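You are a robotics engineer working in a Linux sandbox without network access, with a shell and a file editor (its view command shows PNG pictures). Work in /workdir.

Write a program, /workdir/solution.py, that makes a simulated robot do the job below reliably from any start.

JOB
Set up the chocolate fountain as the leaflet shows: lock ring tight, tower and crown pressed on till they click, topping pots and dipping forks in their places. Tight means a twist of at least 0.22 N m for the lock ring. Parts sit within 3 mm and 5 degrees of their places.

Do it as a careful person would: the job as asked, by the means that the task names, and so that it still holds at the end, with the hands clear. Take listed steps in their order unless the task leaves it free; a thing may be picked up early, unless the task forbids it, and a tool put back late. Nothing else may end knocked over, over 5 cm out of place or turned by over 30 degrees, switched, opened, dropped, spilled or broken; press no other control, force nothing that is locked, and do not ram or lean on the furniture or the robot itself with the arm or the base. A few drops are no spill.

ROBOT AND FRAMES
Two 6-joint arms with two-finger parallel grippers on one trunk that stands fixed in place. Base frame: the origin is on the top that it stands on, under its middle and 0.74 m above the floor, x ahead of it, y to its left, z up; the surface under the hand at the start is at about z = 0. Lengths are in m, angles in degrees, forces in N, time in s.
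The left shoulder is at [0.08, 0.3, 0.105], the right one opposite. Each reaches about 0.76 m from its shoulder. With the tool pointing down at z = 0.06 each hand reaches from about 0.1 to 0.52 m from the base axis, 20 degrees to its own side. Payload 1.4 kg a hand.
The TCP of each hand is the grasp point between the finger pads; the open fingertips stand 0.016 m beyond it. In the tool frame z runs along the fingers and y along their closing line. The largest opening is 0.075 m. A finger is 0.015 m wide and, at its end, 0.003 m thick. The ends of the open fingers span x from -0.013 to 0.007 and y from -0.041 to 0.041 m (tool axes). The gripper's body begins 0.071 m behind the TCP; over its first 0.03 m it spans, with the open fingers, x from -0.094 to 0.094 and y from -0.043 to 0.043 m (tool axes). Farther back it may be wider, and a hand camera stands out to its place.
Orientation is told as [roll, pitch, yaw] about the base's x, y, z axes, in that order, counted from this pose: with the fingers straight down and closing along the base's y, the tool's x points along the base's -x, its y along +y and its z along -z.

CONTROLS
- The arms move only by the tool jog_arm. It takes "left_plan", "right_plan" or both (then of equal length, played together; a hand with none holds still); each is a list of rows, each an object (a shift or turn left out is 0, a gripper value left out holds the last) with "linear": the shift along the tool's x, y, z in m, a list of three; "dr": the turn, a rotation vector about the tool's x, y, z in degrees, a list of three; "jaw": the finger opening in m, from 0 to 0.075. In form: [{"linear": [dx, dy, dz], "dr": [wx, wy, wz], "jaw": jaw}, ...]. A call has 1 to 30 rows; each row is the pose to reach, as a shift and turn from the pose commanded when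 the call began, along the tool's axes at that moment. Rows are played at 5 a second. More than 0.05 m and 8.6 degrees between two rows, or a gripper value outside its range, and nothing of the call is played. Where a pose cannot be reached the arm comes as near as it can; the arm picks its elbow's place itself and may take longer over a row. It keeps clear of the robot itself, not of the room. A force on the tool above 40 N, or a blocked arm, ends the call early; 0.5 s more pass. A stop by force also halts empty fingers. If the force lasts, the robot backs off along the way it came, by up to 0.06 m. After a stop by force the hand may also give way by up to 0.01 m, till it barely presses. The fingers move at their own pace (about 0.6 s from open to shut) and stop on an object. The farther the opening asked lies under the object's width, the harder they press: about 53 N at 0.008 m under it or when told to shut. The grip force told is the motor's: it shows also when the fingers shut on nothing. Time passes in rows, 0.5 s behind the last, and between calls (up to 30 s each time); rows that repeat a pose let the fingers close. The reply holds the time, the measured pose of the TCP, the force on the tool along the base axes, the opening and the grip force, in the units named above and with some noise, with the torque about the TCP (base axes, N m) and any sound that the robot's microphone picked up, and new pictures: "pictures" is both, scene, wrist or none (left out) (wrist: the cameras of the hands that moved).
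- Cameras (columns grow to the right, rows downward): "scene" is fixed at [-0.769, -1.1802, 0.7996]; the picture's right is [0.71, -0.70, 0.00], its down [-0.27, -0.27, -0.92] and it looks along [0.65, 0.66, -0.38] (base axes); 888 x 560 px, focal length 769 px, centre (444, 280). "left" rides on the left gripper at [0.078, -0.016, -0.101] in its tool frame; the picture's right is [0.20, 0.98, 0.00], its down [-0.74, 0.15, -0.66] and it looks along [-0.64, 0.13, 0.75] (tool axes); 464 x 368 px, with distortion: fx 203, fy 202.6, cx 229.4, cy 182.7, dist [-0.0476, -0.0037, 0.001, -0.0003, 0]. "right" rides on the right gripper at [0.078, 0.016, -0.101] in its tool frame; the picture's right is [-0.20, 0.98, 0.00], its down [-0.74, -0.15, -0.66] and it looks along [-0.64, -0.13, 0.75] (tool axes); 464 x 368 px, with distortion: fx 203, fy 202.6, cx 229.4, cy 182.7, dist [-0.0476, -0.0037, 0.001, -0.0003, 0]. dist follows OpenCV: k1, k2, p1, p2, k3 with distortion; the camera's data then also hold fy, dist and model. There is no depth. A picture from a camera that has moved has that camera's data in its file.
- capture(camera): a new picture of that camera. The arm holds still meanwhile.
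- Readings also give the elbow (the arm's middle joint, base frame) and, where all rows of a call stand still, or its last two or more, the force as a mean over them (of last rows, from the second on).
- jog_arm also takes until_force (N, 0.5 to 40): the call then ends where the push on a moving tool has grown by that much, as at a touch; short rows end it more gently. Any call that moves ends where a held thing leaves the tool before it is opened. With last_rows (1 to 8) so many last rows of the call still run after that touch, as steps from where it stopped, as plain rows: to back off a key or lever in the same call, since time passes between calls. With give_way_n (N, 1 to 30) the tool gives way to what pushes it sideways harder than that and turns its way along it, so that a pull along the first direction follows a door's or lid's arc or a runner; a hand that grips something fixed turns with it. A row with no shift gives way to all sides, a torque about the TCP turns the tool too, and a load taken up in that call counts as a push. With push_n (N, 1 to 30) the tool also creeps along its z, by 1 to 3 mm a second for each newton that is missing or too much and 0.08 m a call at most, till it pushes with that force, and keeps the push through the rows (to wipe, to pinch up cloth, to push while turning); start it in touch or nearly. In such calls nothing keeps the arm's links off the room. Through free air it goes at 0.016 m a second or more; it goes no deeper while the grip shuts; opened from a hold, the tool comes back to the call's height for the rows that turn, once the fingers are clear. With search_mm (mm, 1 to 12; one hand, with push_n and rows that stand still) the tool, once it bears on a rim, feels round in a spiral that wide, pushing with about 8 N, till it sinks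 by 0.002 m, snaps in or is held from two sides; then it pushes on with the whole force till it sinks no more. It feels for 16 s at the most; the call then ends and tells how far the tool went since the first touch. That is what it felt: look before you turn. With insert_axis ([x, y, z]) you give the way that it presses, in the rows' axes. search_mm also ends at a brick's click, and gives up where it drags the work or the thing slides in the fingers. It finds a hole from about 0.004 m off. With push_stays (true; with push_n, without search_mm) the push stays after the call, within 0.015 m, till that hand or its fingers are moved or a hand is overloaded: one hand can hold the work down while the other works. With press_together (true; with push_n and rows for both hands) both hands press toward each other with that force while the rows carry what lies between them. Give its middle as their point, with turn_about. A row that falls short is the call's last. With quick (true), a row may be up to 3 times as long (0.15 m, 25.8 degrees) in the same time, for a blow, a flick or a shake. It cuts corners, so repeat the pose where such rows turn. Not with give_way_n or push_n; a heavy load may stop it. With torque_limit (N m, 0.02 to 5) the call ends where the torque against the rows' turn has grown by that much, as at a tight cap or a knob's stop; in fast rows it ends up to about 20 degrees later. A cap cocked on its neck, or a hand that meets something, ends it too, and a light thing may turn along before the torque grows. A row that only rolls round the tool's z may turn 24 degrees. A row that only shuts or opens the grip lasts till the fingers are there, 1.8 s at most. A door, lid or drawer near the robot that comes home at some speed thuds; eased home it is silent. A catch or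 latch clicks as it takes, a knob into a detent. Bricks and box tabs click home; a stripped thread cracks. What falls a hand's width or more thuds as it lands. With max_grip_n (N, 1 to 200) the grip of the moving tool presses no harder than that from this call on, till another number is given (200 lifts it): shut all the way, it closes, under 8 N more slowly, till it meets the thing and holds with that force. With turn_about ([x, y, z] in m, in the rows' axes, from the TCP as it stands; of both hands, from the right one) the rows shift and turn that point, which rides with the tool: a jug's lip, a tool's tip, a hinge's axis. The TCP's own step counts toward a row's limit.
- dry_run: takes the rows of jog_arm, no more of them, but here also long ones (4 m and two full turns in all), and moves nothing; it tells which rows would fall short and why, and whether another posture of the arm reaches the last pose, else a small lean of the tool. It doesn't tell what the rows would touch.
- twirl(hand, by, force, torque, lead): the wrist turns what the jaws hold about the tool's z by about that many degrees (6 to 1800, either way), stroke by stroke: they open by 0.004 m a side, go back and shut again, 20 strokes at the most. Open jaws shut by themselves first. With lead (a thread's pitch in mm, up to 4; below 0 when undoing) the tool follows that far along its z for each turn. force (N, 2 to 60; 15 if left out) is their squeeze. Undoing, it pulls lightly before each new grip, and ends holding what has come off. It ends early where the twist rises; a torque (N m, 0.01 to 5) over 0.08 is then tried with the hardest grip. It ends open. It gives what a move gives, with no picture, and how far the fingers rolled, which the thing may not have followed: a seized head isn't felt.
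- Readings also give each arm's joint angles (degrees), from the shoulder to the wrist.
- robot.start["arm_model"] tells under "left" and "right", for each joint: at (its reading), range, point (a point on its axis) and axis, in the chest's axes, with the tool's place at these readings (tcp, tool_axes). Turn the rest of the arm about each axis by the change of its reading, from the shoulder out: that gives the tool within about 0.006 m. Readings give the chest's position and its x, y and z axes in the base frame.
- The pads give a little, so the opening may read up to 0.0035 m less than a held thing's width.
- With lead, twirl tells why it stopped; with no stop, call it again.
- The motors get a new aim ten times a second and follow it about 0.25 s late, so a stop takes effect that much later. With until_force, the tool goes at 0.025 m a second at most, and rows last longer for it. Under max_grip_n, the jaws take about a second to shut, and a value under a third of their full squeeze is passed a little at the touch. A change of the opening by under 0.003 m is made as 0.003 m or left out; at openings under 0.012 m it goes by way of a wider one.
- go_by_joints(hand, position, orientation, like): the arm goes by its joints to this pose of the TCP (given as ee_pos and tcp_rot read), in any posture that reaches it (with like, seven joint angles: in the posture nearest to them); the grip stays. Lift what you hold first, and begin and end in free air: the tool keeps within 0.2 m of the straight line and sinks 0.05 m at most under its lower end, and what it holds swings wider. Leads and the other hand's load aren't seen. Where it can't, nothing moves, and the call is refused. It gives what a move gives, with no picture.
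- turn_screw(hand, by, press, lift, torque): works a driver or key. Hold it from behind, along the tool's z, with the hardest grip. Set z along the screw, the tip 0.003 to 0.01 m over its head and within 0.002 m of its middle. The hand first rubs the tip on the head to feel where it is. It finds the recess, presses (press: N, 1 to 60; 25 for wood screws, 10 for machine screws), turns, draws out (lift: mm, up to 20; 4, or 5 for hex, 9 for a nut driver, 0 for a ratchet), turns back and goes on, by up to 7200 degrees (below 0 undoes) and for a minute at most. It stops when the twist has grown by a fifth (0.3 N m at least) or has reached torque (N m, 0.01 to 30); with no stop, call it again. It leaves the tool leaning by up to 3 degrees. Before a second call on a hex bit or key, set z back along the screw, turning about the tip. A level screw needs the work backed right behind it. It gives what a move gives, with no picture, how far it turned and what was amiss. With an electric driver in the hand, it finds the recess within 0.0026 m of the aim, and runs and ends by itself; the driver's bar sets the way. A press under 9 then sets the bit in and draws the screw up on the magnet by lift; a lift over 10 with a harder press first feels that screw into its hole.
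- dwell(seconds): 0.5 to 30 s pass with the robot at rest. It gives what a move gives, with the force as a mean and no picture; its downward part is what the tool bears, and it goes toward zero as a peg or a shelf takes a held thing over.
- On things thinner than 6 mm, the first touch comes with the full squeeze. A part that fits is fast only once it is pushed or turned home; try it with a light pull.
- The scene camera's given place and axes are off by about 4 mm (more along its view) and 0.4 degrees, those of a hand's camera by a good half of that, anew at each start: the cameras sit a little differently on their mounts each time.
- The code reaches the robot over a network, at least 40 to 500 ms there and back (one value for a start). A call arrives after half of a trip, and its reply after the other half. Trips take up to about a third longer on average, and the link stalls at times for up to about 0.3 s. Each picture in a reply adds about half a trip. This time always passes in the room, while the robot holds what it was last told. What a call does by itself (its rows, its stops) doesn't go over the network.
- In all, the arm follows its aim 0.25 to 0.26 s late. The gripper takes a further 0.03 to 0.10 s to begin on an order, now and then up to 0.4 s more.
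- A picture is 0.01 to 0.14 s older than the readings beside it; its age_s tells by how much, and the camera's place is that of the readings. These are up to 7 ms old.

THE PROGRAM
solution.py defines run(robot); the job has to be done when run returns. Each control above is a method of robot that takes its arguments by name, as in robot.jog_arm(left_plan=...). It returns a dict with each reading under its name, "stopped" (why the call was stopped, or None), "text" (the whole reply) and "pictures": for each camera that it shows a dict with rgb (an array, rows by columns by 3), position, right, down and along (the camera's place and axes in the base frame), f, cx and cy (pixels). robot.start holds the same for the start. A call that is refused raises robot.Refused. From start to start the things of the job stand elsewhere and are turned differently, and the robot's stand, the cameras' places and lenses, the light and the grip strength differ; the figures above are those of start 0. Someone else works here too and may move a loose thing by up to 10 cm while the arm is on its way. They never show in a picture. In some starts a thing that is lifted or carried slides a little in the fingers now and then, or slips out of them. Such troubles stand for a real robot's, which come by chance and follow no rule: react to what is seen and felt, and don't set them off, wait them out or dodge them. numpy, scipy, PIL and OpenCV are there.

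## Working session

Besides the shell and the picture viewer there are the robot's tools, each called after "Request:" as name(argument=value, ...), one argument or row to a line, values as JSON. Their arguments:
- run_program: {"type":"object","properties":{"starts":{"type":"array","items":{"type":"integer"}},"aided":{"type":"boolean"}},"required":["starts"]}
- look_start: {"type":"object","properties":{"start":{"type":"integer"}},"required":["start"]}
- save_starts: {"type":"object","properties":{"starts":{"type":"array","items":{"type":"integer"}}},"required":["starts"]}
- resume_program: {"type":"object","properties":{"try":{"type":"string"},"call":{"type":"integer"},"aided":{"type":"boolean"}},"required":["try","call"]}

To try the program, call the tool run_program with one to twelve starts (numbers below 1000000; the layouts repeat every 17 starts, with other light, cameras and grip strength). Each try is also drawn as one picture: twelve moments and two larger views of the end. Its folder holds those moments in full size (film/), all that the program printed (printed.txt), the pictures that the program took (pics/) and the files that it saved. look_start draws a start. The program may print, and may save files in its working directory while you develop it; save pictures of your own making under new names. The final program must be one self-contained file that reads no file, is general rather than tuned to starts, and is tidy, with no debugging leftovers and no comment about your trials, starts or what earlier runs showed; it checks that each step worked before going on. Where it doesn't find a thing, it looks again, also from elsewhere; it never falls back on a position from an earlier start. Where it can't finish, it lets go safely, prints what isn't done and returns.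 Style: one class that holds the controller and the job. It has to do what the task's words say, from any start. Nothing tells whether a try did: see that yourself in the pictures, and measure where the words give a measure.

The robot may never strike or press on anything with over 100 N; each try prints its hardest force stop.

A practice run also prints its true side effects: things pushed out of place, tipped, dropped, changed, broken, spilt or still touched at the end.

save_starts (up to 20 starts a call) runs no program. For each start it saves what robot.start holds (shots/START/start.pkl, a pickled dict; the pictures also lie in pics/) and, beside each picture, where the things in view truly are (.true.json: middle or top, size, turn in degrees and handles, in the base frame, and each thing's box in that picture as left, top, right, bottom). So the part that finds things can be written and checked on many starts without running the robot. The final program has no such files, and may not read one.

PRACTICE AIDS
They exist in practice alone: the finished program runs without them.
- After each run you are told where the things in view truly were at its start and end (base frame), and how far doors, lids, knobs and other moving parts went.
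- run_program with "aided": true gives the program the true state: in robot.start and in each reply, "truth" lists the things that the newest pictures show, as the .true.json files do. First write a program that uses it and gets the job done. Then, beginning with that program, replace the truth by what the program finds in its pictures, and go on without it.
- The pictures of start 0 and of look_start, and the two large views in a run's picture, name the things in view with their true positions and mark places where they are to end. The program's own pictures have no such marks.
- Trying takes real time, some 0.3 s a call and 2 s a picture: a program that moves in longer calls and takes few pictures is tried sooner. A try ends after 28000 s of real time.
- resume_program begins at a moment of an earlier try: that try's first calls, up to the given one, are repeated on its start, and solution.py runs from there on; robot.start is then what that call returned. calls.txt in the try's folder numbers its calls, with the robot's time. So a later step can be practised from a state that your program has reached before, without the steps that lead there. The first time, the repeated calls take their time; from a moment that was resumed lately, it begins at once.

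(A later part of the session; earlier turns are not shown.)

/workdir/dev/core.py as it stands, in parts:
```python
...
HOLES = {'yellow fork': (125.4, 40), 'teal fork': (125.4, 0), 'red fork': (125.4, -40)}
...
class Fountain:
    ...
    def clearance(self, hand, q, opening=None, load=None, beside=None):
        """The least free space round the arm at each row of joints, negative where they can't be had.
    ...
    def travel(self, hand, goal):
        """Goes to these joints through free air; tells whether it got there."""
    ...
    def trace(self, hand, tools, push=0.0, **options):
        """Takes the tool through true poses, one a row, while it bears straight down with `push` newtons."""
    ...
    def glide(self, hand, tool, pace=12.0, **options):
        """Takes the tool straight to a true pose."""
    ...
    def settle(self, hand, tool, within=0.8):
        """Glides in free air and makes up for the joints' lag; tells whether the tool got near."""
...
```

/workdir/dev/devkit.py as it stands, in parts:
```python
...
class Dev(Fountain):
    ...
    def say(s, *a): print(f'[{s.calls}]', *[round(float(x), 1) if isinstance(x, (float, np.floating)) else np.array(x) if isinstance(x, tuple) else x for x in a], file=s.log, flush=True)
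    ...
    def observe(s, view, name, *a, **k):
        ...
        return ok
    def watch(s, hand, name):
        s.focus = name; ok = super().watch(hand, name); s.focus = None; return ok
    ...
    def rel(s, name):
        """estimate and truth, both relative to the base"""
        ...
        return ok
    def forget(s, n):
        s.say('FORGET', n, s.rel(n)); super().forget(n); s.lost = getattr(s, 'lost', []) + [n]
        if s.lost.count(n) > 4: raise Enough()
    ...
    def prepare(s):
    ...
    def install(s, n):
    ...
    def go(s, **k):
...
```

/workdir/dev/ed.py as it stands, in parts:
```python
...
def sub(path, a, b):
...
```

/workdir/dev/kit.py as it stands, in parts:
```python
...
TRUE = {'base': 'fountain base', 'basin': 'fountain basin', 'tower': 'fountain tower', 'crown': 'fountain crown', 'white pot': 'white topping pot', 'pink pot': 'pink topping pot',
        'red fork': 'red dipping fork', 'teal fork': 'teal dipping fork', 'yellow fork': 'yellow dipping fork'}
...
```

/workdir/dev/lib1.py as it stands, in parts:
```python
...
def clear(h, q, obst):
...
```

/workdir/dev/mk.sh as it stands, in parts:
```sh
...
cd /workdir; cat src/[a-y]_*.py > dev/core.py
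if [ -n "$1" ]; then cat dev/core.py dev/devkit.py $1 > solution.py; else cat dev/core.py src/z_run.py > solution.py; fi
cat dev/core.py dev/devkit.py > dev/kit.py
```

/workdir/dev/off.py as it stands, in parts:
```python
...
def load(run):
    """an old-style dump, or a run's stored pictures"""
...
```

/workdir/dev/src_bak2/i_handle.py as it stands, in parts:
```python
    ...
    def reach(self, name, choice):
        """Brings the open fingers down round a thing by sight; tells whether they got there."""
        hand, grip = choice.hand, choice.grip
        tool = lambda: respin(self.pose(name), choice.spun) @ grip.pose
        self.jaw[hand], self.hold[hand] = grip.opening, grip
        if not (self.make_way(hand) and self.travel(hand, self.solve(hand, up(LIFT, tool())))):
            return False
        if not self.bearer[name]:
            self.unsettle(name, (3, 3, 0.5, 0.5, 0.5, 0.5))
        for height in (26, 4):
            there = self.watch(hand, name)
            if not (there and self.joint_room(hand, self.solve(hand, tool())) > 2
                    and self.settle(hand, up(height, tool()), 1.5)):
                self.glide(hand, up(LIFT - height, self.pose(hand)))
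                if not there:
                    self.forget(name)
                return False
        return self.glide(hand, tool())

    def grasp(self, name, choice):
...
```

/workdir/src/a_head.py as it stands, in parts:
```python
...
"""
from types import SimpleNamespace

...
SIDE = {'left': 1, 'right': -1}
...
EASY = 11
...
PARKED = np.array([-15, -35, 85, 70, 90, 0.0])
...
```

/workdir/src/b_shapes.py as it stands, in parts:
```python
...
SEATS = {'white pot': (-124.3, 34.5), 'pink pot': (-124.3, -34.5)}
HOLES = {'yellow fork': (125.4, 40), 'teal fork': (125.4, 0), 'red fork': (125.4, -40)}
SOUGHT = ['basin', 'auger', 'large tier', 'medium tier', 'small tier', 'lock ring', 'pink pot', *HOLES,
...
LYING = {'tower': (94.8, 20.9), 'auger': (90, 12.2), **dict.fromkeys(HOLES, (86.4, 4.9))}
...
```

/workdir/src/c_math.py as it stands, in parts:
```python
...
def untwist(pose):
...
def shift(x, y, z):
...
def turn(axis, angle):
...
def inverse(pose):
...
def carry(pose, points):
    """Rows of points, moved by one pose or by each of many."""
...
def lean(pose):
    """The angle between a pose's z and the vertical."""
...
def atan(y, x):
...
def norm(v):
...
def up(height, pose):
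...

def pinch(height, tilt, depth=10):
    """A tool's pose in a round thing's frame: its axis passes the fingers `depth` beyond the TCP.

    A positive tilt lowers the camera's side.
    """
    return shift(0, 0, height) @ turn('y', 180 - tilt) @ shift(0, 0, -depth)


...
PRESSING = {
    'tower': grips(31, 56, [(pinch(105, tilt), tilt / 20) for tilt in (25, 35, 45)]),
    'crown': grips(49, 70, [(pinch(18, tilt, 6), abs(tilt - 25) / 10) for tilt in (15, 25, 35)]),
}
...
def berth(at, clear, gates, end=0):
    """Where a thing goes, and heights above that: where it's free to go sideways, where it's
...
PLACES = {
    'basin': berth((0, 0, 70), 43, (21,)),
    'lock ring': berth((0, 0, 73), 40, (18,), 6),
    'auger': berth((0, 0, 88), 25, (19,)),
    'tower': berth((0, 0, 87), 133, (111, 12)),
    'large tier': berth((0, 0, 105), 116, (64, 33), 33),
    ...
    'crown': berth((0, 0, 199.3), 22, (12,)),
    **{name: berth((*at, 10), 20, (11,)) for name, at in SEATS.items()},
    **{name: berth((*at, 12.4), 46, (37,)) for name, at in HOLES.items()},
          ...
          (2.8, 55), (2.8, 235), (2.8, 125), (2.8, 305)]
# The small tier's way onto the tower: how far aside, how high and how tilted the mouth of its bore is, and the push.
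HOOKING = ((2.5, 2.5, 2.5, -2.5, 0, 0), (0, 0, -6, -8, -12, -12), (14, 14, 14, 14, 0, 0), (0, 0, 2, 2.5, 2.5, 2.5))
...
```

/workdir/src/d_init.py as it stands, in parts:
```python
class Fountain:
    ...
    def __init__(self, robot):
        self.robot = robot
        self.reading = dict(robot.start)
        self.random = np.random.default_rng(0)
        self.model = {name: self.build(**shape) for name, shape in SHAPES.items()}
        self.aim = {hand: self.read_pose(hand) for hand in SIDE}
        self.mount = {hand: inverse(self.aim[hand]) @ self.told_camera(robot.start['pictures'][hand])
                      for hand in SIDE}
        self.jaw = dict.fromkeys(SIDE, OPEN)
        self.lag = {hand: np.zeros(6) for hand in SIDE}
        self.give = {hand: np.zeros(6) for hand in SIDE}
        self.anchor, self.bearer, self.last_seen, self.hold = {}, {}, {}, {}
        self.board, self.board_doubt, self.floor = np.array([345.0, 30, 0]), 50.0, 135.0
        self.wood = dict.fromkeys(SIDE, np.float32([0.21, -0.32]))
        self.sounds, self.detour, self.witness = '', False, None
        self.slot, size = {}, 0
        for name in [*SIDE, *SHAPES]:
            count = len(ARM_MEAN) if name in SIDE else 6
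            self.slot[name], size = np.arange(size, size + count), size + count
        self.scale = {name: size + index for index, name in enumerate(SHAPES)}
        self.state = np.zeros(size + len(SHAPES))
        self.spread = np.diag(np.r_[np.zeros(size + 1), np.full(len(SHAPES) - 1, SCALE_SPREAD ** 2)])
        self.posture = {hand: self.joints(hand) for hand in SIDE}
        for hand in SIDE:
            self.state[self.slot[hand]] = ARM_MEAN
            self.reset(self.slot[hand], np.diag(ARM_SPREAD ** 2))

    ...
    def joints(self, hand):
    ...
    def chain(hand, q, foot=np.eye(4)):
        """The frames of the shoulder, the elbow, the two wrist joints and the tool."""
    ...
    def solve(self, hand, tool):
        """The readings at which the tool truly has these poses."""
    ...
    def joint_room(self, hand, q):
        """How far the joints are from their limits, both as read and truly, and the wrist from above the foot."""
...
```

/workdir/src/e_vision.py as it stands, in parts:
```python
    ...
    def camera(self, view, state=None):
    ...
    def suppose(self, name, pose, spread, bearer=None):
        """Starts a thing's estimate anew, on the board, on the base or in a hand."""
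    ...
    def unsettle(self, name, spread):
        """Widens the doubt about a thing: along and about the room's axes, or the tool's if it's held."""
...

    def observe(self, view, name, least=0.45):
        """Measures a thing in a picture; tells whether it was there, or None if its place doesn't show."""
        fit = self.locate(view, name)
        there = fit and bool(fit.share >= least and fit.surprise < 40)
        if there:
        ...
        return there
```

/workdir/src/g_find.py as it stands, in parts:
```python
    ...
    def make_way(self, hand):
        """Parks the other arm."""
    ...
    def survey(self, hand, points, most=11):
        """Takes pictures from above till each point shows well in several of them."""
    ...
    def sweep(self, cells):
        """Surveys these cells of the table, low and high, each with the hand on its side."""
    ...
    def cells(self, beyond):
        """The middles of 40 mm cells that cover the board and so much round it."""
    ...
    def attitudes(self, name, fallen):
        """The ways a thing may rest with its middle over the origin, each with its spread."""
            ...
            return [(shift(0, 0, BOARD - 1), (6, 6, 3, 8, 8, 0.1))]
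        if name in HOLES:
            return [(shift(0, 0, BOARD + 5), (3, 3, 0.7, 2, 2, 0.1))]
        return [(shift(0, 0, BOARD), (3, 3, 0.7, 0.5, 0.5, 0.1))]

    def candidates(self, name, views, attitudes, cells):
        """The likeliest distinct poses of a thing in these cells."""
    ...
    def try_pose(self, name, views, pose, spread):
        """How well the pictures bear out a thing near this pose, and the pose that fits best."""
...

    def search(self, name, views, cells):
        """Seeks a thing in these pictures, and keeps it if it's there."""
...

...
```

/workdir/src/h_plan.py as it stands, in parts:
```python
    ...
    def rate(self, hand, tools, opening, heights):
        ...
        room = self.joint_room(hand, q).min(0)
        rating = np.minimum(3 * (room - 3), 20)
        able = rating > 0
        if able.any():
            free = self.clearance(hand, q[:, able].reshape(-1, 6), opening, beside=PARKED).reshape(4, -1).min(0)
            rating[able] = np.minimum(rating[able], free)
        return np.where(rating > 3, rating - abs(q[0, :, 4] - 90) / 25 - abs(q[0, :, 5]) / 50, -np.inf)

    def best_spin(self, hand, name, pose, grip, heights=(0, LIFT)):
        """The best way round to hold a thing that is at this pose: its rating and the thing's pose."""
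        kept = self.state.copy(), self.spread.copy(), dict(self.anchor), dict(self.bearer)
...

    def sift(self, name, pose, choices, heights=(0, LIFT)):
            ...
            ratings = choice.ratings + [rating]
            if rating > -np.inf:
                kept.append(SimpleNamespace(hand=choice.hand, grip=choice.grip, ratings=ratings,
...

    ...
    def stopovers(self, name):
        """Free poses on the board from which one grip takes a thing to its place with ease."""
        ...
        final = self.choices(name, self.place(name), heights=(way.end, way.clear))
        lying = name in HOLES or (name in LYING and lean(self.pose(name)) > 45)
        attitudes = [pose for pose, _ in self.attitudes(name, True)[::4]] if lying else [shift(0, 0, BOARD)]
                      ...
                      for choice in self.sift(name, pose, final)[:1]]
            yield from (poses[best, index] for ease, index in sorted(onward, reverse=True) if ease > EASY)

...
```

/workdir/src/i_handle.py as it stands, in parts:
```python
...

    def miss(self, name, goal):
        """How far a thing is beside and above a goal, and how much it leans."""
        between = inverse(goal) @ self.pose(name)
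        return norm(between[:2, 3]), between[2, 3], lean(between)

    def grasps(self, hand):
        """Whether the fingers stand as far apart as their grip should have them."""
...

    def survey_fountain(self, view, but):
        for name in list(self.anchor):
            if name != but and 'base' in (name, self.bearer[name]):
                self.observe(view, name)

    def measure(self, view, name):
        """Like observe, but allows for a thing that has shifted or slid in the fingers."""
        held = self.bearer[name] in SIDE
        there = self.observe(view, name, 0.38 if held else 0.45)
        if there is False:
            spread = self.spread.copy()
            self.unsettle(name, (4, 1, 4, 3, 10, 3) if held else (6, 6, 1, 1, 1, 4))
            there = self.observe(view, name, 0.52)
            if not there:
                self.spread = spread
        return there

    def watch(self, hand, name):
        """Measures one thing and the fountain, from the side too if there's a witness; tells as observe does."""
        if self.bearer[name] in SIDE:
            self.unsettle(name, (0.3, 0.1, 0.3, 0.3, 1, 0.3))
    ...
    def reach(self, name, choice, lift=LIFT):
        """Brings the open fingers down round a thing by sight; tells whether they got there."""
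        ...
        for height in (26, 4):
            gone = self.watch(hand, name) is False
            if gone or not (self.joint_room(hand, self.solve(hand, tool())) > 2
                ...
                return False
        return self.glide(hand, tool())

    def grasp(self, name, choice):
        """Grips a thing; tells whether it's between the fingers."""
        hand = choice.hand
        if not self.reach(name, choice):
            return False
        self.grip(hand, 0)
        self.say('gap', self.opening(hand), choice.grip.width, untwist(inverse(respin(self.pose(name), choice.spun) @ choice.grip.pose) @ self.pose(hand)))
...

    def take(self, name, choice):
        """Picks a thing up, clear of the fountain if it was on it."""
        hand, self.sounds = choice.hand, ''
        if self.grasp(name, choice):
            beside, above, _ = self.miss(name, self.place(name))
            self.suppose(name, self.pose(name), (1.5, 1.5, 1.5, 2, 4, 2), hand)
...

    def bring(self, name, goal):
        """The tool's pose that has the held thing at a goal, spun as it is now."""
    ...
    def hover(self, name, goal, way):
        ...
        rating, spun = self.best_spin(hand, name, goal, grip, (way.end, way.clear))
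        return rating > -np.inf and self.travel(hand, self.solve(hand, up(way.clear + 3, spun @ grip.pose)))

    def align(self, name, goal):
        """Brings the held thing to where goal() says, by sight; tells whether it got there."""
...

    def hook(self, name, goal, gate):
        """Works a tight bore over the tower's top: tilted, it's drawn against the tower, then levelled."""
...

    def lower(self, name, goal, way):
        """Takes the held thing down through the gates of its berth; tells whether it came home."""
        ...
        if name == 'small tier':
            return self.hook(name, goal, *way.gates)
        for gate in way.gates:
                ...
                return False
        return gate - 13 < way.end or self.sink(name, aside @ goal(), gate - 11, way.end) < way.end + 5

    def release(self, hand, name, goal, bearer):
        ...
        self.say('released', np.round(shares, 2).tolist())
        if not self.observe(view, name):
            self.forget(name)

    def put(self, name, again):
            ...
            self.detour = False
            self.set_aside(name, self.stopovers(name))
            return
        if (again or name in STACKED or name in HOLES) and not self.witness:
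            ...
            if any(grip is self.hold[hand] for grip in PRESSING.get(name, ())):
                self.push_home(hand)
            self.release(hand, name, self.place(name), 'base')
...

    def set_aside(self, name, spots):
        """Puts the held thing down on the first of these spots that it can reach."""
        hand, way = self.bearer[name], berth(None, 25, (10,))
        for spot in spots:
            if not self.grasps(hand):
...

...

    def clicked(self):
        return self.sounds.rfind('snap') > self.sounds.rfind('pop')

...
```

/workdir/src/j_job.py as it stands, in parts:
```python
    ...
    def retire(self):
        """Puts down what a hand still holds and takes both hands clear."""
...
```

```bash
cd /workdir; for s in 56 59 63 65; do sed 's/  */ /g; s/\[ /[/g' runs/033_start$s/dev.txt | sed -n '/CK pink/,$p' | grep -E "fetch|sink|INSTALL" | sed 's/\[[-0-9.]*, [-0-9.]*, \([-0-9.]*\)\]/F\1/' | cut -d' ' -f2- | cut -c1-130 | sed 's/INSTALL.*true/ ->/; s/fetch \(.\).* False/\1/'; done
```

```text
y ('right', 23, 15, 12)
sink 26 [1.5 24.3 0.6] F-0.3 [38.7 -124.8 97.2] lean 0.6 true [39 -124 98] 0
sink 0 [1.5 -0.3 0.4] F0.3 [38.4 -124.4 72.6] lean 0.4 true [39 -124 74] 0
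 -> [39 -124 74] 0
t ('right', 22, 30, 12)
sink 26 [1.1 26.6 0.2] F0.3 [-1. -126.1 99.6] lean 0.2 true [-1 -126 101] 0
sink 0 [0.2 -0.5 0.3] F0.3 [-0.8 -125.7 72.4] lean 0.3 true [-1 -126 74] 0
 -> [2 -126 74] 4
r ('right', 22, 15, 12)
sink 26 [0.8 24.6 0.5] F0.0 [-40.6 -125.6 97.5] lean 0.5 true [-41 -125 98] 1
sink 0 [0.5 -0.2 0.5] F1.7 [-40. -125.3 72.7] lean 0.5 true [-40 -125 74] 1
 -> [-40 -126 74] 0
y ('right', 23, 15, 12)
sink 26 [2.1 25.4 0.4] F-0.8 [37.5 -126.9 98.4] lean 0.4 true [39 -126 99] 0
sink 0 [1.1 0.4 0.2] F0.5 [37.7 -126.2 73.3] lean 0.2 true [39 -125 74] 1
 -> [38 -127 74] 3
t ('right', 22, 15, 12)
sink 26 [0.6 24.9 0.3] F1.2 [-1.5 -125.5 97.9] lean 0.3 true [-1 -125 99] 1
sink 0 [1.6 0.1 0.9] F0.2 [-1.9 -125.6 73. ] lean 0.9 true [-1 -125 74] 1
 -> [-1 -126 74] 0
r ('right', 20, 15, 12)
sink 26 [0.9 25.3 0.2] F-0.1 [-41.5 -125.7 98.3] lean 0.2 true [-40 -125 99] 1
sink 0 [0.7 -0.1 0.7] F0.0 [-40.7 -125.6 72.9] lean 0.7 true [-40 -126 74] 1
 -> [-42 -125 74] 4
y ('right', 23, 15, 12)
sink 26 [0.3 24.2 0.5] F0.2 [37.8 -126.5 97.2] lean 0.5 true [39 -126 97] 1
sink 0 [0.7 0.5 0.2] F1.6 [37.6 -126.2 73.4] lean 0.2 true [39 -125 74] 1
 -> [39 -125 74] 0
t ('right', 22, 15, 12)
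sink 26 [1. 26.1 0.5] F0.7 [-2. -125.8 99. ] lean 0.5 true [0 -126 99] 1
sink 0 [1.3 0.3 0.2] F1.5 [-2.3 -126.2 73.3] lean 0.2 true [-1 -126 74] 1
 -> [3 -125 74] 4
r ('right', 21, 15, 12)
sink 26 [1.4 24.4 0.3] F0.0 [-42.6 -125.5 97.3] lean 0.3 true [-41 -125 98] 1
sink 0 [1. -0.1 0.1] F2.8 [-42.5 -125.3 72.9] lean 0.1 true [-41 -125 74] 1
 -> [-41 -123 74] 4
y ('right', 23, 15, 12)
sink 26 [1.7 25. 0.2] F2.0 [11.6 -131.7 97.9] lean 0.3 true [10 -131 99] 0
sink 0 [2.2 -0.4 0.3] F4.2 [11.3 -132. 72.5] lean 0.3 true [10 -131 73] 0
 -> [11 -127 73] 5
t ('right', 23, 15, 12)
sink 26 [1.2 25.3 0.4] F0.7 [-27. -123.1 98.2] lean 0.5 true [-28 -122 99] 1
sink 0 [0.9 0. 0.1] F2.4 [-27.1 -123. 73. ] lean 0.1 true [-28 -122 73] 1
 -> [-28 -123 74] 0
r ('right', 20, 15, 12)
sink 26 [1.1 25.1 0.2] F0.6 [-66.5 -114.6 98. ] lean 0.2 true [-68 -113 98] 1
sink 0 [1. 0.2 0.1] F0.0 [-66.5 -114.6 73.2] lean 0.1 true [-68 -113 73] 1
 -> [-67 -110 73] 5
```

```bash
cd /workdir/dev; cat > t33.py <<'EOF'
from off import *
import sys
for run in sys.argv[1:]:
    d=load(run)
    for n in HOLES:
        out=[]
        for v in d.raw:
            t=v['truth'].get(TRUE[n])
            if t and v['n']>440:
                k=(tuple(round(1000*c) for c in t['centre']),t['tilt'],t['yaw'])
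                if not out or out[-1][1]!=k: out.append((v['n'],k))
        print(run[-2:],n[:2],*[f'{a}:{b[0]}t{b[1]}y{b[2]:.0f}'.replace(' ','') for a,b in out[-6:]])
EOF
python3 t33.py 033_start{59,65,63}; grep -h -E "CK (ye|te|re)" ../runs/033_start{59,65,63}/dev.txt | cut -c1-24 | tr '\n' ' '; python3 - <<'EOF'
from off import *
d=load('033_start59'); ims=[]
for n in [v['n'] for v in d.raw if v['n']>555][:0]: pass
print([(v['n'],v['hand'][0]) for v in d.raw if v['n']>548])
EOF
```

```text
59 ye 491:(314,-95,110)t1y-51 496:(315,-95,108)t0y-51 499:(314,-96,99)t0y-51 502:(314,-95,74)t1y-51 507:(313,-97,74)t3y-51 580:(313,-97,74)t2y-51
59 te 527:(274,-94,111)t1y-70 531:(275,-95,110)t1y-70 534:(274,-95,99)t1y-70 537:(274,-95,74)t1y-70 542:(274,-96,74)t0y-70 556:(274,-92,73)t5y-70
59 re 562:(235,-94,110)t1y-56 566:(235,-95,110)t1y-56 569:(236,-95,109)t1y-56 572:(235,-95,99)t1y-55 575:(235,-96,74)t1y-55 580:(233,-95,74)t4y-55
65 ye 466:(198,-86,120)t1y-32 472:(195,-87,110)t0y-33 475:(193,-88,99)t0y-32 478:(193,-88,73)t0y-32 483:(194,-84,73)t5y-33 496:(197,-85,73)t5y-35
65 te 503:(155,-79,110)t1y-17 508:(155,-78,110)t0y-17 511:(155,-79,99)t1y-17 514:(155,-79,73)t1y-18 519:(155,-80,74)t0y-18 534:(155,-76,73)t4y-18
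65 re 534:(119,-68,123)t0y-27 536:(119,-68,122)t0y-27 541:(117,-70,109)t1y-28 544:(115,-70,98)t1y-28 547:(115,-70,73)t1y-28 552:(116,-67,73)t5y-28
63 ye 486:(264,-145,109)t1y-42 489:(265,-145,110)t1y-42 492:(266,-145,110)t1y-42 495:(264,-146,97)t1y-42 498:(264,-145,74)t1y-42 503:(264,-145,74)t0y-42
63 te 532:(225,-145,110)t1y-60 535:(225,-146,99)t1y-60 538:(224,-146,74)t1y-60 543:(228,-145,74)t4y-60 557:(225,-142,73)t5y-62 575:(226,-142,73)t5y-62
63 re 557:(189,-146,121)t1y-45 559:(189,-146,120)t1y-45 564:(185,-145,110)t0y-45 567:(184,-145,98)t1y-45 570:(184,-145,74)t1y-45 575:(184,-143,74)t4y-46
[507] CK yellow fork t=1 [542] CK teal fork t=107 [580] CK red fork t=1144 [483] CK yellow fork t=9 [519] CK teal fork t=971 [552] CK red fork t=1025 [503] CK yellow fork t=1 [543] CK teal fork t=124 [575] CK red fork t=1316 [(554, 'r'), (556, 'l'), (558, 'r'), (559, 'l'), (562, 'r'), (563, 'l'), (566, 'r'), (567, 'l'), (569, 'r'), (570, 'l'), (572, 'r'), (573, 'l'), (575, 'r'), (576, 'l'), (580, 'r')]
```

```bash
cd /workdir; grep -h -o "'heard': [^}]*" runs/03[13]*/dev.txt | sort | uniq -c; grep -h pressed runs/033*/dev.txt | sed 's/  */ /g' | cut -c1-150 | head -22; grep -h -B4 "released" runs/033_start{54,63,64,65}/dev.txt | grep creep | head -0; for s in 54 56 57 58 59 61 62 63 65 67; do grep creep runs/033_start$s/dev.txt | awk '{printf "%s ", $3}'; echo; done
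```

```text
     24 'heard': 'snap'
      1 'heard': 'thud'
[260] pressed 24 snap [-3.9, 4.6, 20.4] [ 3.2 0.7 5.4 -0.3 0.3 0.4]
[396] pressed 8 snap [-0.2, 1.9, 6.9] [ 1.3 0.3 1.2 -0.6 -0.1 -0. ]
[260] pressed 24 snap [-2.1, 5.1, 21.3] [ 6.2 -2.2 7.9 0.9 0.9 -0. ]
[426] pressed 16 snap [-1.6, 3.0, 14.5] [ 4.3 -1.7 3.2 0.6 1.2 0.1]
[284] pressed 24 snap [-4.8, 3.1, 22.9] [ 6.8 -2.4 6.7 1. 1.3 0.1]
[420] pressed 8 snap [-1.7, 3.7, 7.1] [ 2. -0.7 1.9 -0.1 0.8 -0. ]
[284] pressed 16 snap [-1.9, 3.1, 14.1] [ 0.7 0.4 5.2 -0. 0.1 -0.3]
[464] pressed 8 snap [-0.5, 2.3, 8.6] [ 1.7 -0.2 1.6 0.1 0.2 -0.2]
[267] pressed 24 snap [-3.9, 4.8, 20.6] [ 2.9 0.1 7.5 -0.6 0.4 0.4]
[415] pressed 16 snap [-2.6, -2.7, 14.8] [ 2.8 -0. 3.1 0. 0.5 -0.1]
[248] pressed 24 snap [-3.4, -4.4, 21.5] [ 6.7 1. 8.8 -0.5 0.7 -0.1]
[390] pressed 8 snap [0.4, 2.6, 7.5] [ 1.7 -0.2 2.3 -0.1 0.4 -0.2]
[278] pressed 24 snap [-2.7, 4.0, 21.2] [ 3.6 0.6 8. -0.1 0.4 0.3]
[422] pressed 8 snap [-0.8, -1.1, 9.0] [ 1.3 -0.3 1.7 -0.1 -0.1 -0.1]
[285] pressed 24 snap [-3.3, -7.0, 19.4] [ 2.3 -0.1 7.8 0.4 0.2 -0.3]
[408] pressed 8 snap [-0.7, 0.6, 7.7] [ 1.2 0. 1.8 -0.1 0.2 0.2]
[276] pressed 24 snap [-2.7, -4.7, 21.7] [ 5.1 0.3 7.9 0.2 0.6 -0.4]
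[401] pressed 8 snap [-1.0, 2.6, 5.9] [ 1.6 -0.4 1.5 0.2 0.4 0.1]
[258] pressed 24 snap [-3.4, 5.7, 20.4] [ 5.1 -0.3 7.4 0.5 0.7 -0.2]
[407] pressed 32 snap [-1.9, 5.7, 28.2] [ 6.9 -1.2 8.9 0.2 2.1 0.1]
0.29 0.55 
0.45 0.54 
0.12 0.25 0.22 0.4 0.63 
0.2 0.45 0.43 0.57 
0.27 0.53 
0.28 0.31 0.55 
0.27 0.37 0.5 0.77 
0.35 0.44 0.59 
0.29 0.36 0.45 0.54 
0.27 0.27 0.42 0.56 
```

```bash
cd /workdir; python3 - <<'EOF'
import sys; sys.path.insert(0, '/workdir/dev')
from ed import *
# constants
sub('b_shapes.py', "{'yellow fork': (125.4, 40), 'teal fork': (125.4, 0), 'red fork': (125.4, -40)}", "{'yellow fork': (125.4, 40), 'teal fork': (125.4, 0), 'red fork': (125.4, -40)}")
sub('c_math.py', "berth((*at, 10), 20, (11,))", "berth((*at, 10), 20, (11, 2), 2)")
between('c_math.py', "# The small tier's way onto", None, '''# Ways into a narrow part: at some rows, the shift aside, the height, the tilt to that side and the push.
HOOKING = ((0, 1, 4, 11, 14, 21, 24), (2.5, 2.5, 2.5, -4, -4, -1, 0), (31, 31, 24.5, 23.5, 22, 19, 19),
           (14, 14, 14, 14, 14, 0, 0), (0, 0, 0, 0, 1.5, 2.5, 2.5))
PROPPING = ((0, 7, 11, 14, 16), (0, 0, 2, 2, 2), (26, 7, 5, 0, 0), (0, 0, 2.5, 2.5, 2.5), (0, 0, 0, 1, 1))
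MOUTH = 13.0  # how far up in the small tier its bore begins


''')
sub('c_math.py', "def pinch(height", '''def weave(table, pivot=0.0):
    """The poses over its place and the pushes, row by row, of a thing that tilts about a point on its axis."""
    aside, height, tilt, push = (np.interp(np.arange(table[0][-1] + 1), table[0], row) for row in table[1:])
    return shift(aside, 0, height + pivot) @ turn('y', tilt) @ shift(0, 0, -pivot), push


def pinch(height''')
sub('d_init.py', "self.sounds, self.detour, self.witness = '', False, None", "self.sounds, self.detour, self.witness, self.taken_from = '', False, None, None")
# vision
sub('e_vision.py', "def observe(self, view, name, least=0.45):", "def observe(self, view, name, least=0.43):")
sub('e_vision.py', "bool(fit.share >= least and fit.surprise < 40)", "bool(fit.share - fit.surprise / 150 >= least and fit.surprise < 35)")
# finding
between('g_find.py', "    def search(self, name", None, '''    def adopt(self, name, views, guesses, least=0.33, bearer=None):
        """Keeps the guess of a thing's pose that the pictures bear out best, if that is well enough."""
        tries = [(*self.try_pose(name, views, pose, spread), spread) for pose, spread in guesses]
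        merit, pose, spread = max(tries, key=lambda entry: entry[0], default=(0, None, None))
        if merit > least:
            self.suppose(name, pose, spread, bearer)
        return merit > least

    def search(self, name, views, cells):
        """Seeks a thing on the table in these pictures, and keeps it if it's there."""
        for view in views:
            view.maps.clear()
        views = [(view, self.camera(view)) for view in views]
        return any(self.adopt(name, views, self.candidates(name, views, self.attitudes(name, fallen), cells))
                   for fallen in (False, True)[:1 + (name in LYING)])

    def search_base(self, name):
        """Seeks a thing in its place, or caught above it, straight or cocked."""
        way, middle, place = PLACES[name], self.model[name].middle, self.place(name)
        tilts = [np.eye(4)] + [turn('z', side) @ turn('y', tilt) for side in range(0, 360, 60) for tilt in (14, 30)]
        poses = [place @ shift(*middle) @ up(gate - 5, tilt) @ shift(*-middle) for gate in way.gates for tilt in tilts]
        guesses = [(place, (2, 2, 3, 2, 2, 30)), (self.last_seen[name], (3, 3, 3, 4, 4, 10))]
        hand = 'left' if place[1, 3] > 0 else 'right'
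        points = carry(place, middle + np.mgrid[-10:11:20, -10:11:20, 0:way.gates[0]:5].reshape(3, -1).T)
        views = [(view, self.camera(view)) for view in self.make_way(hand) and self.survey(hand, points, 4) or ()]
        return views and (self.adopt(name, views, guesses, 0.42, 'base')
                          or self.adopt(name, views, guesses + [(pose, (3, 3, 4, 7, 7, 10)) for pose in poses], 0.36, 'base'))

    def forget(self, name):
        """Gives up the estimate of a thing that isn't where it should be."""
        self.last_seen[name] = self.pose(name)
        del self.anchor[name]
        self.bearer[name] = None

    def find(self, name):
        """Looks anew for a thing: where it was, round there, then all over the board and round it."""
        areas = [self.cells(30), self.cells(110)]
        if name in self.last_seen:
            was = self.last_seen[name][:2, 3]
            if norm(was - self.place(name)[:2, 3]) < 40 and self.search_base(name):
                return True
            areas.insert(0, areas[1][norm(areas[1] - was) < 150])
        return (any(self.search(name, self.sweep(cells), cells) for cells in areas)
                or name in self.last_seen and self.search_base(name))
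''')
# planning
between('h_plan.py', "        rating = np.minimum(3 * (room - 3), 20)", "    def best_spin", '''        rating = np.minimum(3 * (room - 3), 20)
        able = rating > 0
        if able.any():
            free = self.clearance(hand, q[:, able].reshape(-1, 6), opening, beside=PARKED).reshape(4, -1).min(0)
            rating[able] = np.minimum(rating[able], free)
        rating = rating + 2 * np.minimum(rating - 4, 0) - abs(q[0, :, 4] - 90) / 25 - abs(q[0, :, 5]) / 50
        return np.where(able, rating, -np.inf)

''')
sub('h_plan.py', "            if rating > -np.inf:", "            if rating > -18:")
sub('h_plan.py', "        lying = name in HOLES", "        enough = min(EASY, final[0].merit - 3) if final else EASY\n        lying = name in HOLES")
sub('h_plan.py', "if ease > EASY)", "if ease > enough)")
# handling
between('i_handle.py', "    def miss(self", "    def grasps", '''    def miss(self, name, goal):
        """How far a thing's foot is beside and above a goal, and how much it leans."""
        between = inverse(goal) @ self.pose(name)
        return norm(between[:2, 3]), between[2, 3], lean(between)

''')
between('i_handle.py', "    def survey_fountain", "    def watch", '''    def survey_fountain(self, view, but):
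        """Measures the base and what is mounted on it."""
        seen = [self.observe(view, name) for name in list(self.anchor)
                if name != but and 'base' in (name, self.bearer[name])]
        if not any(seen):
            self.measure(view, 'base')

    def measure(self, view, name):
        """Like observe, but allows for a thing that has shifted or slid in the fingers."""
        there = self.observe(view, name, 0.43 if name == 'base' else 0.34)
        if there is False:
            spread = self.spread.copy()
            self.unsettle(name, (4, 1, 4, 3, 10, 3) if self.bearer[name] in SIDE
                          else (5, 5, 0, 0, 0, 3) if name == 'base' else (6, 6, 1, 1, 1, 4))
            there = self.observe(view, name, 0.47)
            if not there:
                self.spread = spread
        return there

''')
between('i_handle.py', "            gone = self.watch(hand, name) is False", "        return self.glide(hand, tool())", '''            there = self.watch(hand, name)
            if there is None:
                there = height < 26 or self.bearer[name] or name in self.last_seen
            if not (there and self.joint_room(hand, self.solve(hand, tool())) > 1.5
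                    and self.settle(hand, up(height, tool()), 1.5)):
                self.glide(hand, up(lift - height, self.pose(hand)))
                self.forget(name)
                return False
''')
sub('i_handle.py', """        hand, self.sounds = choice.hand, ''
        if self.grasp(name, choice):
""", """        hand = choice.hand
        if self.grasp(name, choice):
            self.taken_from = self.pose(name)
""")
sub('i_handle.py', "return rating > -np.inf and self.travel(", "return rating > -30 and self.travel(")
between('i_handle.py', "    def hook(self", "    def lower(self", '''    def hook(self, name, goal):
        """Works a tight bore over the tower's top: tilted, it's drawn against the tower, then levelled."""
        hand, (poses, push) = self.bearer[name], weave(HOOKING, MOUTH)
        sides = turn('z', np.arange(0, 360, 30))
        q = self.solve(hand, self.bring(name, goal() @ sides @ poses[0]))
        ease = np.minimum(self.clearance(hand, q, self.hold[hand].opening), 20) - norm(q - self.joints(hand)) / 5
        for side in sides[np.argsort(-ease)[:3]]:
            if not self.align(name, lambda: goal() @ side @ poses[0]):
                break
            self.trace(hand, self.bring(name, goal() @ side @ poses), push)
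            self.watch(hand, name)
            self.say('hook', self.miss(name, goal()), self.reading[hand + '_force'], self.rel(name))
            if self.miss(name, goal())[1] < PLACES[name].end + 1:
                return True
            self.glide(hand, up(8, self.pose(hand)))
        return False

    def prop(self, name, goal):
        """Lowers a fork, leaning it against its hole's rim: so its tip comes to stand in the middle."""
        hand, (poses, push) = self.bearer[name], weave(PROPPING)
        x, y, _ = (inverse(goal) @ self.pose(hand))[:3, 1]
        self.trace(hand, self.bring(name, goal @ turn('z', atan(y, x)) @ poses), push)
        self.watch(hand, name)
        self.say('prop', self.miss(name, goal), self.reading[hand + '_force'], self.rel(name))
        return self.miss(name, goal)[1] < 4

''')
sub('i_handle.py', "return self.hook(name, goal, *way.gates)", "return self.hook(name, goal)")
sub('i_handle.py', "        return gate - 13 < way.end or", "        if name in HOLES:\n            return self.prop(name, aside @ goal())\n        return gate - 13 < way.end or")
sub('i_handle.py', """        if not self.observe(view, name):
            self.forget(name)""", """        if not self.observe(view, name, 0.36):
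            self.forget(name)""")
sub('i_handle.py', "            self.set_aside(name, self.stopovers(name))\n            return", "            self.set_aside(name)\n            return")
sub('i_handle.py', """    def set_aside(self, name, spots):
        \"\"\"Puts the held thing down on the first of these spots that it can reach.\"\"\"""", """    def set_aside(self, name):
        \"\"\"Puts the held thing down on a stopover, or else where it came from.\"\"\"""")
sub('i_handle.py', "        for spot in spots:", "        for spot in chain(self.stopovers(name), [self.taken_from]):")
sub('a_head.py', "from types import", "from itertools import chain\nfrom types import")
sub('j_job.py', "self.set_aside(name, self.stopovers(name))", "self.set_aside(name)")
sub('i_handle.py', "self.push_home(hand)", "self.push_home(hand, name)")
between('i_handle.py', "    def clicked(self)", None, '''    def clicked(self, name):
        """Whether the clicks heard so far tell that the tower, or both tower and crown, are home."""
        return self.sounds.count('snap') - self.sounds.count('pop') > list(PRESSING).index(name)

    def push_home(self, hand, name):
        """Pushes what the fingers hold straight down, harder and harder, till it clicks."""
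        tool, push = self.pose(hand), 0
        while push < 32 and not self.clicked(name):
            if not self.trace(hand, [tool] * 5, push + np.array([2, 4, 6, 8, 8])):
                break
            push += 8
        self.say('pressed', push, self.sounds, self.reading[hand + '_force'], untwist(inverse(tool) @ self.pose(hand)))
        if push:
            self.trace(hand, [tool] * 4, np.linspace(push, 0, 5)[1:])

    def press(self, name):
        """Grips the tower or the crown from above and pushes it home; tells whether it has clicked."""
        if not self.clicked(name):
            choices = self.choices(name, self.pose(name), PRESSING[name])
            if choices and self.grasp(name, choices[0]):
                self.push_home(choices[0].hand, name)
                self.release(choices[0].hand, name, self.place(name), 'base')
        return self.clicked(name) and name in self.anchor
''')
sub('dev/devkit.py', "    def forget(s, n):", """    def search_base(s, n):
        s.merits = (); ok = super().search_base(n); s.say('SEARCH BASE', n, bool(ok), [round(100 * m) for m, _ in s.merits], s.rel(n) if ok else ''); return ok
    def forget(s, n):""")
EOF
cat > dev/x9.py <<'EOF'
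class X(Dev):
    def fine(s, n):
        P = inverse(s.place(n)) @ s.pose(n); return f"tip {P[:3, 3]} mid {carry(P, s.model[n].middle[None])[0][:2]} lean {lean(P):.1f}"
    def prop(s, name, goal):
        hand = s.bearer[name]
        if name == 'teal fork':
            x, y, _ = (inverse(goal) @ s.pose(hand))[:3, 1]; s.say('ytool', atan(y, x))
            for a in (0, 180, 90, 270):
                G = goal @ turn('z', atan(y, x) + a)
                s.trace(hand, s.bring(name, G @ shift(np.r_[0, 0, 0, 1, 2, 3, 4, 5, 5, 5], 0, np.r_[14, 10, 6, [6] * 7]))); s.watch(hand, name); s.watch(hand, name)
                s.say('WALL', a, s.fine(name), s.reading[hand + '_force'], s.rel(name))
            s.trace(hand, s.bring(name, up(np.r_[8, 14, 20, 26, 26], goal))); s.watch(hand, name)
        ok = super().prop(name, goal); s.say('PROP', s.fine(name)); return ok
    def release(s, hand, name, *a):
        super().release(hand, name, *a)
        if name in s.anchor and name in HOLES: s.watch(hand, name); s.say('REST', s.fine(name), s.rel(name))
    def work(s):
        s.prepare()
        for n in ['white pot', 'pink pot', *HOLES]: s.install(n)
        s.retire()
        for n in [*SEATS, *HOLES]: s.unsettle(n, (2, 2, 0.3, 3, 3, 0))
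        for hand in SIDE:
            s.make_way(hand)
            for v in s.survey(hand, np.vstack([s.middle(n) + [[0, 0, 0], [0, 0, 30]] for n in HOLES]), 3):
                for n in HOLES: s.observe(v, n)
        for n in [*SEATS, *HOLES]: s.say('END', n, s.fine(n), s.rel(n))
        s.forget('pink pot'); s.find('pink pot'); s.forget('red fork'); s.find('red fork'); s.retire()
def run(robot):
    X(robot).go(limit=500, helped=False)
EOF
dev/mk.sh dev/x9.py; cd dev; time python3 t12.py 6 3 13 2>&1 | tail -5
```

```text
6 ba:l23@0 lo:l18@0+29/9 au:r24@30 to:[l14@125w41>l20@85w36]+r20@35w31 la:l21@30 me:r15@40 sm:r23@40 cr:l23@35+r21@35 wh:l21@0 pi:l18@30 ye:r23@15 te:r22@15 re:r23@15 27s
3 ba:l23@0 lo:l20@0+29/12 au:r24@30 to:[l12@-75w41>l19@75w36]+r20@35w31 la:l20@40 me:r15@40 sm:r23@30 cr:l23@35+r21@35 wh:l23@0 pi:[l20@30>l22@0] ye:r22@30 te:r15@45 re:r16@60 29s
13 ba:l23@0 lo:r20@15+29/29 au:r24@30 to:[r7@125w46>l19@85w36]+l20@35w31 la:r21@30 me:r15@40 sm:r24@30 cr:r23@35+l21@35 wh:l23@0 pi:l15@0 ye:r22@30 te:r18@30 re:r18@30 68s
real	2m4.303s
user	2m4.665s
sys	0m0.261s
```

Request:
run_program(
  starts=[59,65,54,61],
  aided=true,
)

```text
start 59: the program ran to its end; ended at 552 s after 308 calls; force stops 0; side effects: none; picture: runs/034_start59/film.png
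truly, at the start (base frame, m): fountain base middle [0.275, 0.03, 0.06], turned -90.0 degrees; fountain basin middle [0.276, 0.362, 0.023], turned 172.0 degrees; auger middle [0.41, -0.105, 0.07], turned -90.0 degrees; large tier middle [0.295, -0.225, 0.023], turned -90.0 degrees; medium tier middle [0.34, -0.346, 0.022], turned -90.0 degrees; small tier middle [0.405, -0.267, 0.021], turned -90.0 degrees; pink topping pot middle [0.455, 0.335, 0.024], turned -117.0 degrees; white topping pot middle [0.497, 0.442, 0.024], turned 8.0 degrees; red dipping fork middle [0.482, -0.372, 0.066], turned -90.0 degrees; teal dipping fork middle [0.482, -0.288, 0.066], turned -90.0 degrees; yellow dipping fork middle [0.482, -0.33, 0.066], turned -90.0 degrees; lock ring middle [0.409, 0.112, 0.019], turned -139.0 degrees; fountain tower middle [0.44, -0.185, 0.068], turned -90.0 degrees; fountain crown middle [0.407, 0.001, 0.019], turned 1.0 degrees; fork holder middle [0.482, -0.33, 0.023], turned 0.0 degrees; pink t-shirt middle [0.316, -0.529, 0.032], its own corners (two of the hem, then the upper outer ends) [[0.32, -0.608, 0.001], [0.312, -0.536, 0.001], [0.414, -0.48, 0.001], [0.239, -0.584, 0.001]], the middle of its top edge [0.338, -0.445, 0.005], 20% lying open
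truly, at the end (base frame, m): fountain base middle [0.275, 0.03, 0.06], turned -90.0 degrees; fountain basin middle [0.276, 0.362, 0.023], turned 173.0 degrees; auger middle [0.41, -0.105, 0.07], turned -90.0 degrees; large tier middle [0.295, -0.225, 0.023], turned -90.0 degrees; medium tier middle [0.34, -0.346, 0.022], turned -90.0 degrees; small tier middle [0.405, -0.267, 0.021], turned -90.0 degrees; pink topping pot middle [0.24, 0.153, 0.034], turned -156.0 degrees; white topping pot middle [0.308, 0.152, 0.034], turned -23.0 degrees; red dipping fork middle [0.233, -0.095, 0.074], turned -42.0 degrees; teal dipping fork middle [0.273, -0.092, 0.073], turned -40.0 degrees; yellow dipping fork middle [0.313, -0.093, 0.074], turned -50.0 degrees; lock ring middle [0.409, 0.112, 0.019], turned -139.0 degrees; fountain tower middle [0.44, -0.185, 0.068], turned -91.0 degrees; fountain crown middle [0.407, 0.001, 0.019], turned 1.0 degrees; pink t-shirt middle [0.316, -0.529, 0.032], its own corners (two of the hem, then the upper outer ends) [[0.32, -0.608, 0.001], [0.312, -0.536, 0.001], [0.414, -0.48, 0.001], [0.239, -0.584, 0.001]], the middle of its top edge [0.338, -0.445, 0.005], 20% lying open; fork holder middle [0.482, -0.33, 0.023], turned 0.0 degrees

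start 65: the program ran to its end; ended at 528 s after 310 calls; force stops 0; side effects: none; picture: runs/034_start65/film.png
truly, at the start (base frame, m): fountain base middle [0.183, 0.043, 0.06], turned -103.0 degrees; fountain basin middle [0.305, 0.349, 0.023], turned 176.0 degrees; auger middle [0.41, -0.105, 0.07], turned -90.0 degrees; large tier middle [0.295, -0.225, 0.023], turned -90.0 degrees; medium tier middle [0.34, -0.346, 0.022], turned -90.0 degrees; small tier middle [0.405, -0.267, 0.021], turned -90.0 degrees; pink topping pot middle [0.552, 0.363, 0.016], turned -13.0 degrees; white topping pot middle [0.523, 0.455, 0.022], turned 57.0 degrees; teal dipping fork middle [0.482, -0.288, 0.066], turned -90.0 degrees; yellow dipping fork middle [0.482, -0.33, 0.066], turned -90.0 degrees; lock ring middle [0.358, 0.194, 0.019], turned 159.0 degrees; fountain tower middle [0.361, -0.039, 0.029], turned -135.0 degrees; fountain crown middle [0.486, 0.23, 0.019], turned -20.0 degrees; fork holder middle [0.482, -0.33, 0.023], turned 0.0 degrees; pink t-shirt middle [0.316, -0.529, 0.032], its own corners (two of the hem, then the upper outer ends) [[0.32, -0.608, 0.001], [0.312, -0.536, 0.001], [0.414, -0.48, 0.001], [0.239, -0.584, 0.001]], the middle of its top edge [0.338, -0.445, 0.005], 20% lying open; red checked napkin middle [0.343, 0.563, 0.02], its own corners [[0.238, 0.586, 0.001], [0.293, 0.512, 0.001], [0.304, 0.483, 0.001], [0.455, 0.633, 0.001]], 26% lying open
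truly, at the end (base frame, m): fountain base middle [0.183, 0.043, 0.06], turned -103.0 degrees; fountain basin middle [0.305, 0.349, 0.023], turned 176.0 degrees; auger middle [0.41, -0.105, 0.07], turned -90.0 degrees; large tier middle [0.295, -0.225, 0.023], turned -90.0 degrees; medium tier middle [0.34, -0.346, 0.022], turned -90.0 degrees; small tier middle [0.405, -0.267, 0.021], turned -90.0 degrees; pink topping pot middle [0.176, 0.17, 0.034], turned -41.0 degrees; white topping pot middle [0.242, 0.155, 0.034], turned 20.0 degrees; red dipping fork middle [0.114, -0.07, 0.074], turned -22.0 degrees; teal dipping fork middle [0.153, -0.076, 0.073], turned -32.0 degrees; yellow dipping fork middle [0.192, -0.084, 0.073], turned -35.0 degrees; lock ring middle [0.358, 0.194, 0.019], turned 159.0 degrees; fountain tower middle [0.309, 0.001, 0.029], turned 51.0 degrees; fountain crown middle [0.486, 0.23, 0.019], turned -20.0 degrees; pink t-shirt middle [0.316, -0.529, 0.032], its own corners (two of the hem, then the upper outer ends) [[0.32, -0.608, 0.001], [0.312, -0.536, 0.001], [0.414, -0.48, 0.001], [0.239, -0.584, 0.001]], the middle of its top edge [0.338, -0.445, 0.005], 20% lying open; red checked napkin middle [0.343, 0.563, 0.02], its own corners [[0.238, 0.586, 0.001], [0.293, 0.512, 0.001], [0.304, 0.483, 0.001], [0.455, 0.633, 0.001]], 26% lying open

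start 54: the program ran to its end; ended at 851 s after 420 calls; force stops 0; side effects: none; picture: runs/034_start54/film.png
truly, at the start (base frame, m): fountain base middle [0.235, 0.065, 0.06], turned 88.0 degrees; fountain basin middle [0.24, 0.342, 0.023], turned 86.0 degrees; auger middle [0.41, -0.105, 0.07], turned -90.0 degrees; large tier middle [0.295, -0.225, 0.023], turned -90.0 degrees; medium tier middle [0.34, -0.346, 0.022], turned -90.0 degrees; small tier middle [0.405, -0.267, 0.021], turned -90.0 degrees; pink topping pot middle [0.524, 0.323, 0.022], turned -146.0 degrees; white topping pot middle [0.43, 0.433, 0.024], turned 31.0 degrees; red dipping fork middle [0.482, -0.372, 0.066], turned -90.0 degrees; teal dipping fork middle [0.482, -0.288, 0.066], turned -90.0 degrees; yellow dipping fork middle [0.482, -0.33, 0.066], turned -90.0 degrees; lock ring middle [0.445, 0.097, 0.019], turned 105.0 degrees; fountain tower middle [0.465, 0.026, 0.029], turned 73.0 degrees; fountain crown middle [0.433, 0.211, 0.019], turned 170.0 degrees; fork holder middle [0.482, -0.33, 0.023], turned 0.0 degrees; pink t-shirt middle [0.316, -0.529, 0.032], its own corners (two of the hem, then the upper outer ends) [[0.32, -0.608, 0.001], [0.312, -0.536, 0.001], [0.414, -0.48, 0.001], [0.239, -0.584, 0.001]], the middle of its top edge [0.338, -0.445, 0.005], 20% lying open
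truly, at the end (base frame, m): fountain base middle [0.235, 0.065, 0.06], turned 88.0 degrees; fountain basin middle [0.24, 0.342, 0.023], turned 86.0 degrees; auger middle [0.41, -0.105, 0.07], turned -90.0 degrees; large tier middle [0.295, -0.225, 0.023], turned -90.0 degrees; medium tier middle [0.34, -0.346, 0.022], turned -90.0 degrees; small tier middle [0.403, -0.267, 0.021], turned -88.0 degrees; pink topping pot middle [0.264, -0.058, 0.034], turned 160.0 degrees; red dipping fork middle [0.278, 0.191, 0.074], turned -66.0 degrees; teal dipping fork middle [0.492, -0.164, 0.066], turned -134.0 degrees; yellow dipping fork middle [0.198, 0.192, 0.074], turned -13.0 degrees; lock ring middle [0.445, 0.097, 0.019], turned 105.0 degrees; fountain tower middle [0.486, 0.019, 0.029], turned -11.0 degrees; fountain crown middle [0.433, 0.211, 0.019], turned 170.0 degrees; pink t-shirt middle [0.316, -0.529, 0.032], its own corners (two of the hem, then the upper outer ends) [[0.32, -0.608, 0.001], [0.312, -0.536, 0.001], [0.414, -0.48, 0.001], [0.239, -0.584, 0.001]], the middle of its top edge [0.338, -0.445, 0.005], 20% lying open; red checked napkin middle [0.343, 0.563, 0.02], its own corners [[0.238, 0.586, 0.001], [0.293, 0.512, 0.001], [0.304, 0.483, 0.001], [0.455, 0.633, 0.001]], 26% lying open; fork holder middle [0.475, -0.201, 0.023], turned -21.0 degrees

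start 61: the program ran to its end; ended at 702 s after 358 calls; force stops 0; side effects: none; picture: runs/034_start61/film.png
truly, at the start (base frame, m): fountain base middle [0.291, 0.019, 0.06], turned -10.0 degrees; fountain basin middle [0.247, 0.353, 0.023], turned -42.0 degrees; auger middle [0.41, -0.105, 0.07], turned -90.0 degrees; large tier middle [0.266, -0.169, 0.023], turned -153.0 degrees; medium tier middle [0.34, -0.346, 0.022], turned -90.0 degrees; small tier middle [0.405, -0.267, 0.021], turned -90.0 degrees; pink topping pot middle [0.5, 0.338, 0.024], turned 21.0 degrees; white topping pot middle [0.465, 0.431, 0.024], turned -50.0 degrees; teal dipping fork middle [0.482, -0.288, 0.066], turned -90.0 degrees; yellow dipping fork middle [0.482, -0.33, 0.066], turned -90.0 degrees; lock ring middle [0.322, 0.169, 0.019], turned 71.0 degrees; fountain tower middle [0.414, -0.175, 0.029], turned 169.0 degrees; fountain crown middle [0.418, 0.227, 0.019], turned -5.0 degrees; fork holder middle [0.482, -0.33, 0.023], turned 0.0 degrees; pink t-shirt middle [0.316, -0.529, 0.032], its own corners (two of the hem, then the upper outer ends) [[0.32, -0.608, 0.001], [0.312, -0.536, 0.001], [0.414, -0.48, 0.001], [0.239, -0.584, 0.001]], the middle of its top edge [0.338, -0.445, 0.005], 20% lying open; red checked napkin middle [0.343, 0.563, 0.02], its own corners [[0.238, 0.586, 0.001], [0.293, 0.512, 0.001], [0.304, 0.483, 0.001], [0.455, 0.633, 0.001]], 26% lying open
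truly, at the end (base frame, m): fountain base middle [0.291, 0.019, 0.06], turned -10.0 degrees; fountain basin middle [0.247, 0.353, 0.023], turned -42.0 degrees; auger middle [0.403, -0.103, 0.07], turned -76.0 degrees; large tier middle [0.266, -0.169, 0.023], turned -153.0 degrees; medium tier middle [0.34, -0.346, 0.022], turned -90.0 degrees; small tier middle [0.405, -0.264, 0.021], turned -89.0 degrees; pink topping pot middle [0.164, 0.006, 0.034], turned -54.0 degrees; white topping pot middle [0.176, 0.073, 0.034], turned -70.0 degrees; red dipping fork middle [0.41, -0.116, 0.107], turned -103.0 degrees; teal dipping fork middle [0.412, 0.0, 0.074], turned -46.0 degrees; yellow dipping fork middle [0.419, 0.039, 0.074], turned -45.0 degrees; lock ring middle [0.322, 0.169, 0.019], turned 71.0 degrees; fountain tower middle [0.416, -0.15, 0.028], turned 92.0 degrees; fountain crown middle [0.418, 0.227, 0.019], turned -5.0 degrees; pink t-shirt middle [0.316, -0.529, 0.032], its own corners (two of the hem, then the upper outer ends) [[0.32, -0.608, 0.001], [0.312, -0.536, 0.001], [0.414, -0.48, 0.001], [0.239, -0.584, 0.001]], the middle of its top edge [0.338, -0.445, 0.005], 20% lying open; red checked napkin middle [0.343, 0.563, 0.02], its own corners [[0.238, 0.586, 0.001], [0.293, 0.512, 0.001], [0.304, 0.483, 0.001], [0.455, 0.633, 0.001]], 26% lying open
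```

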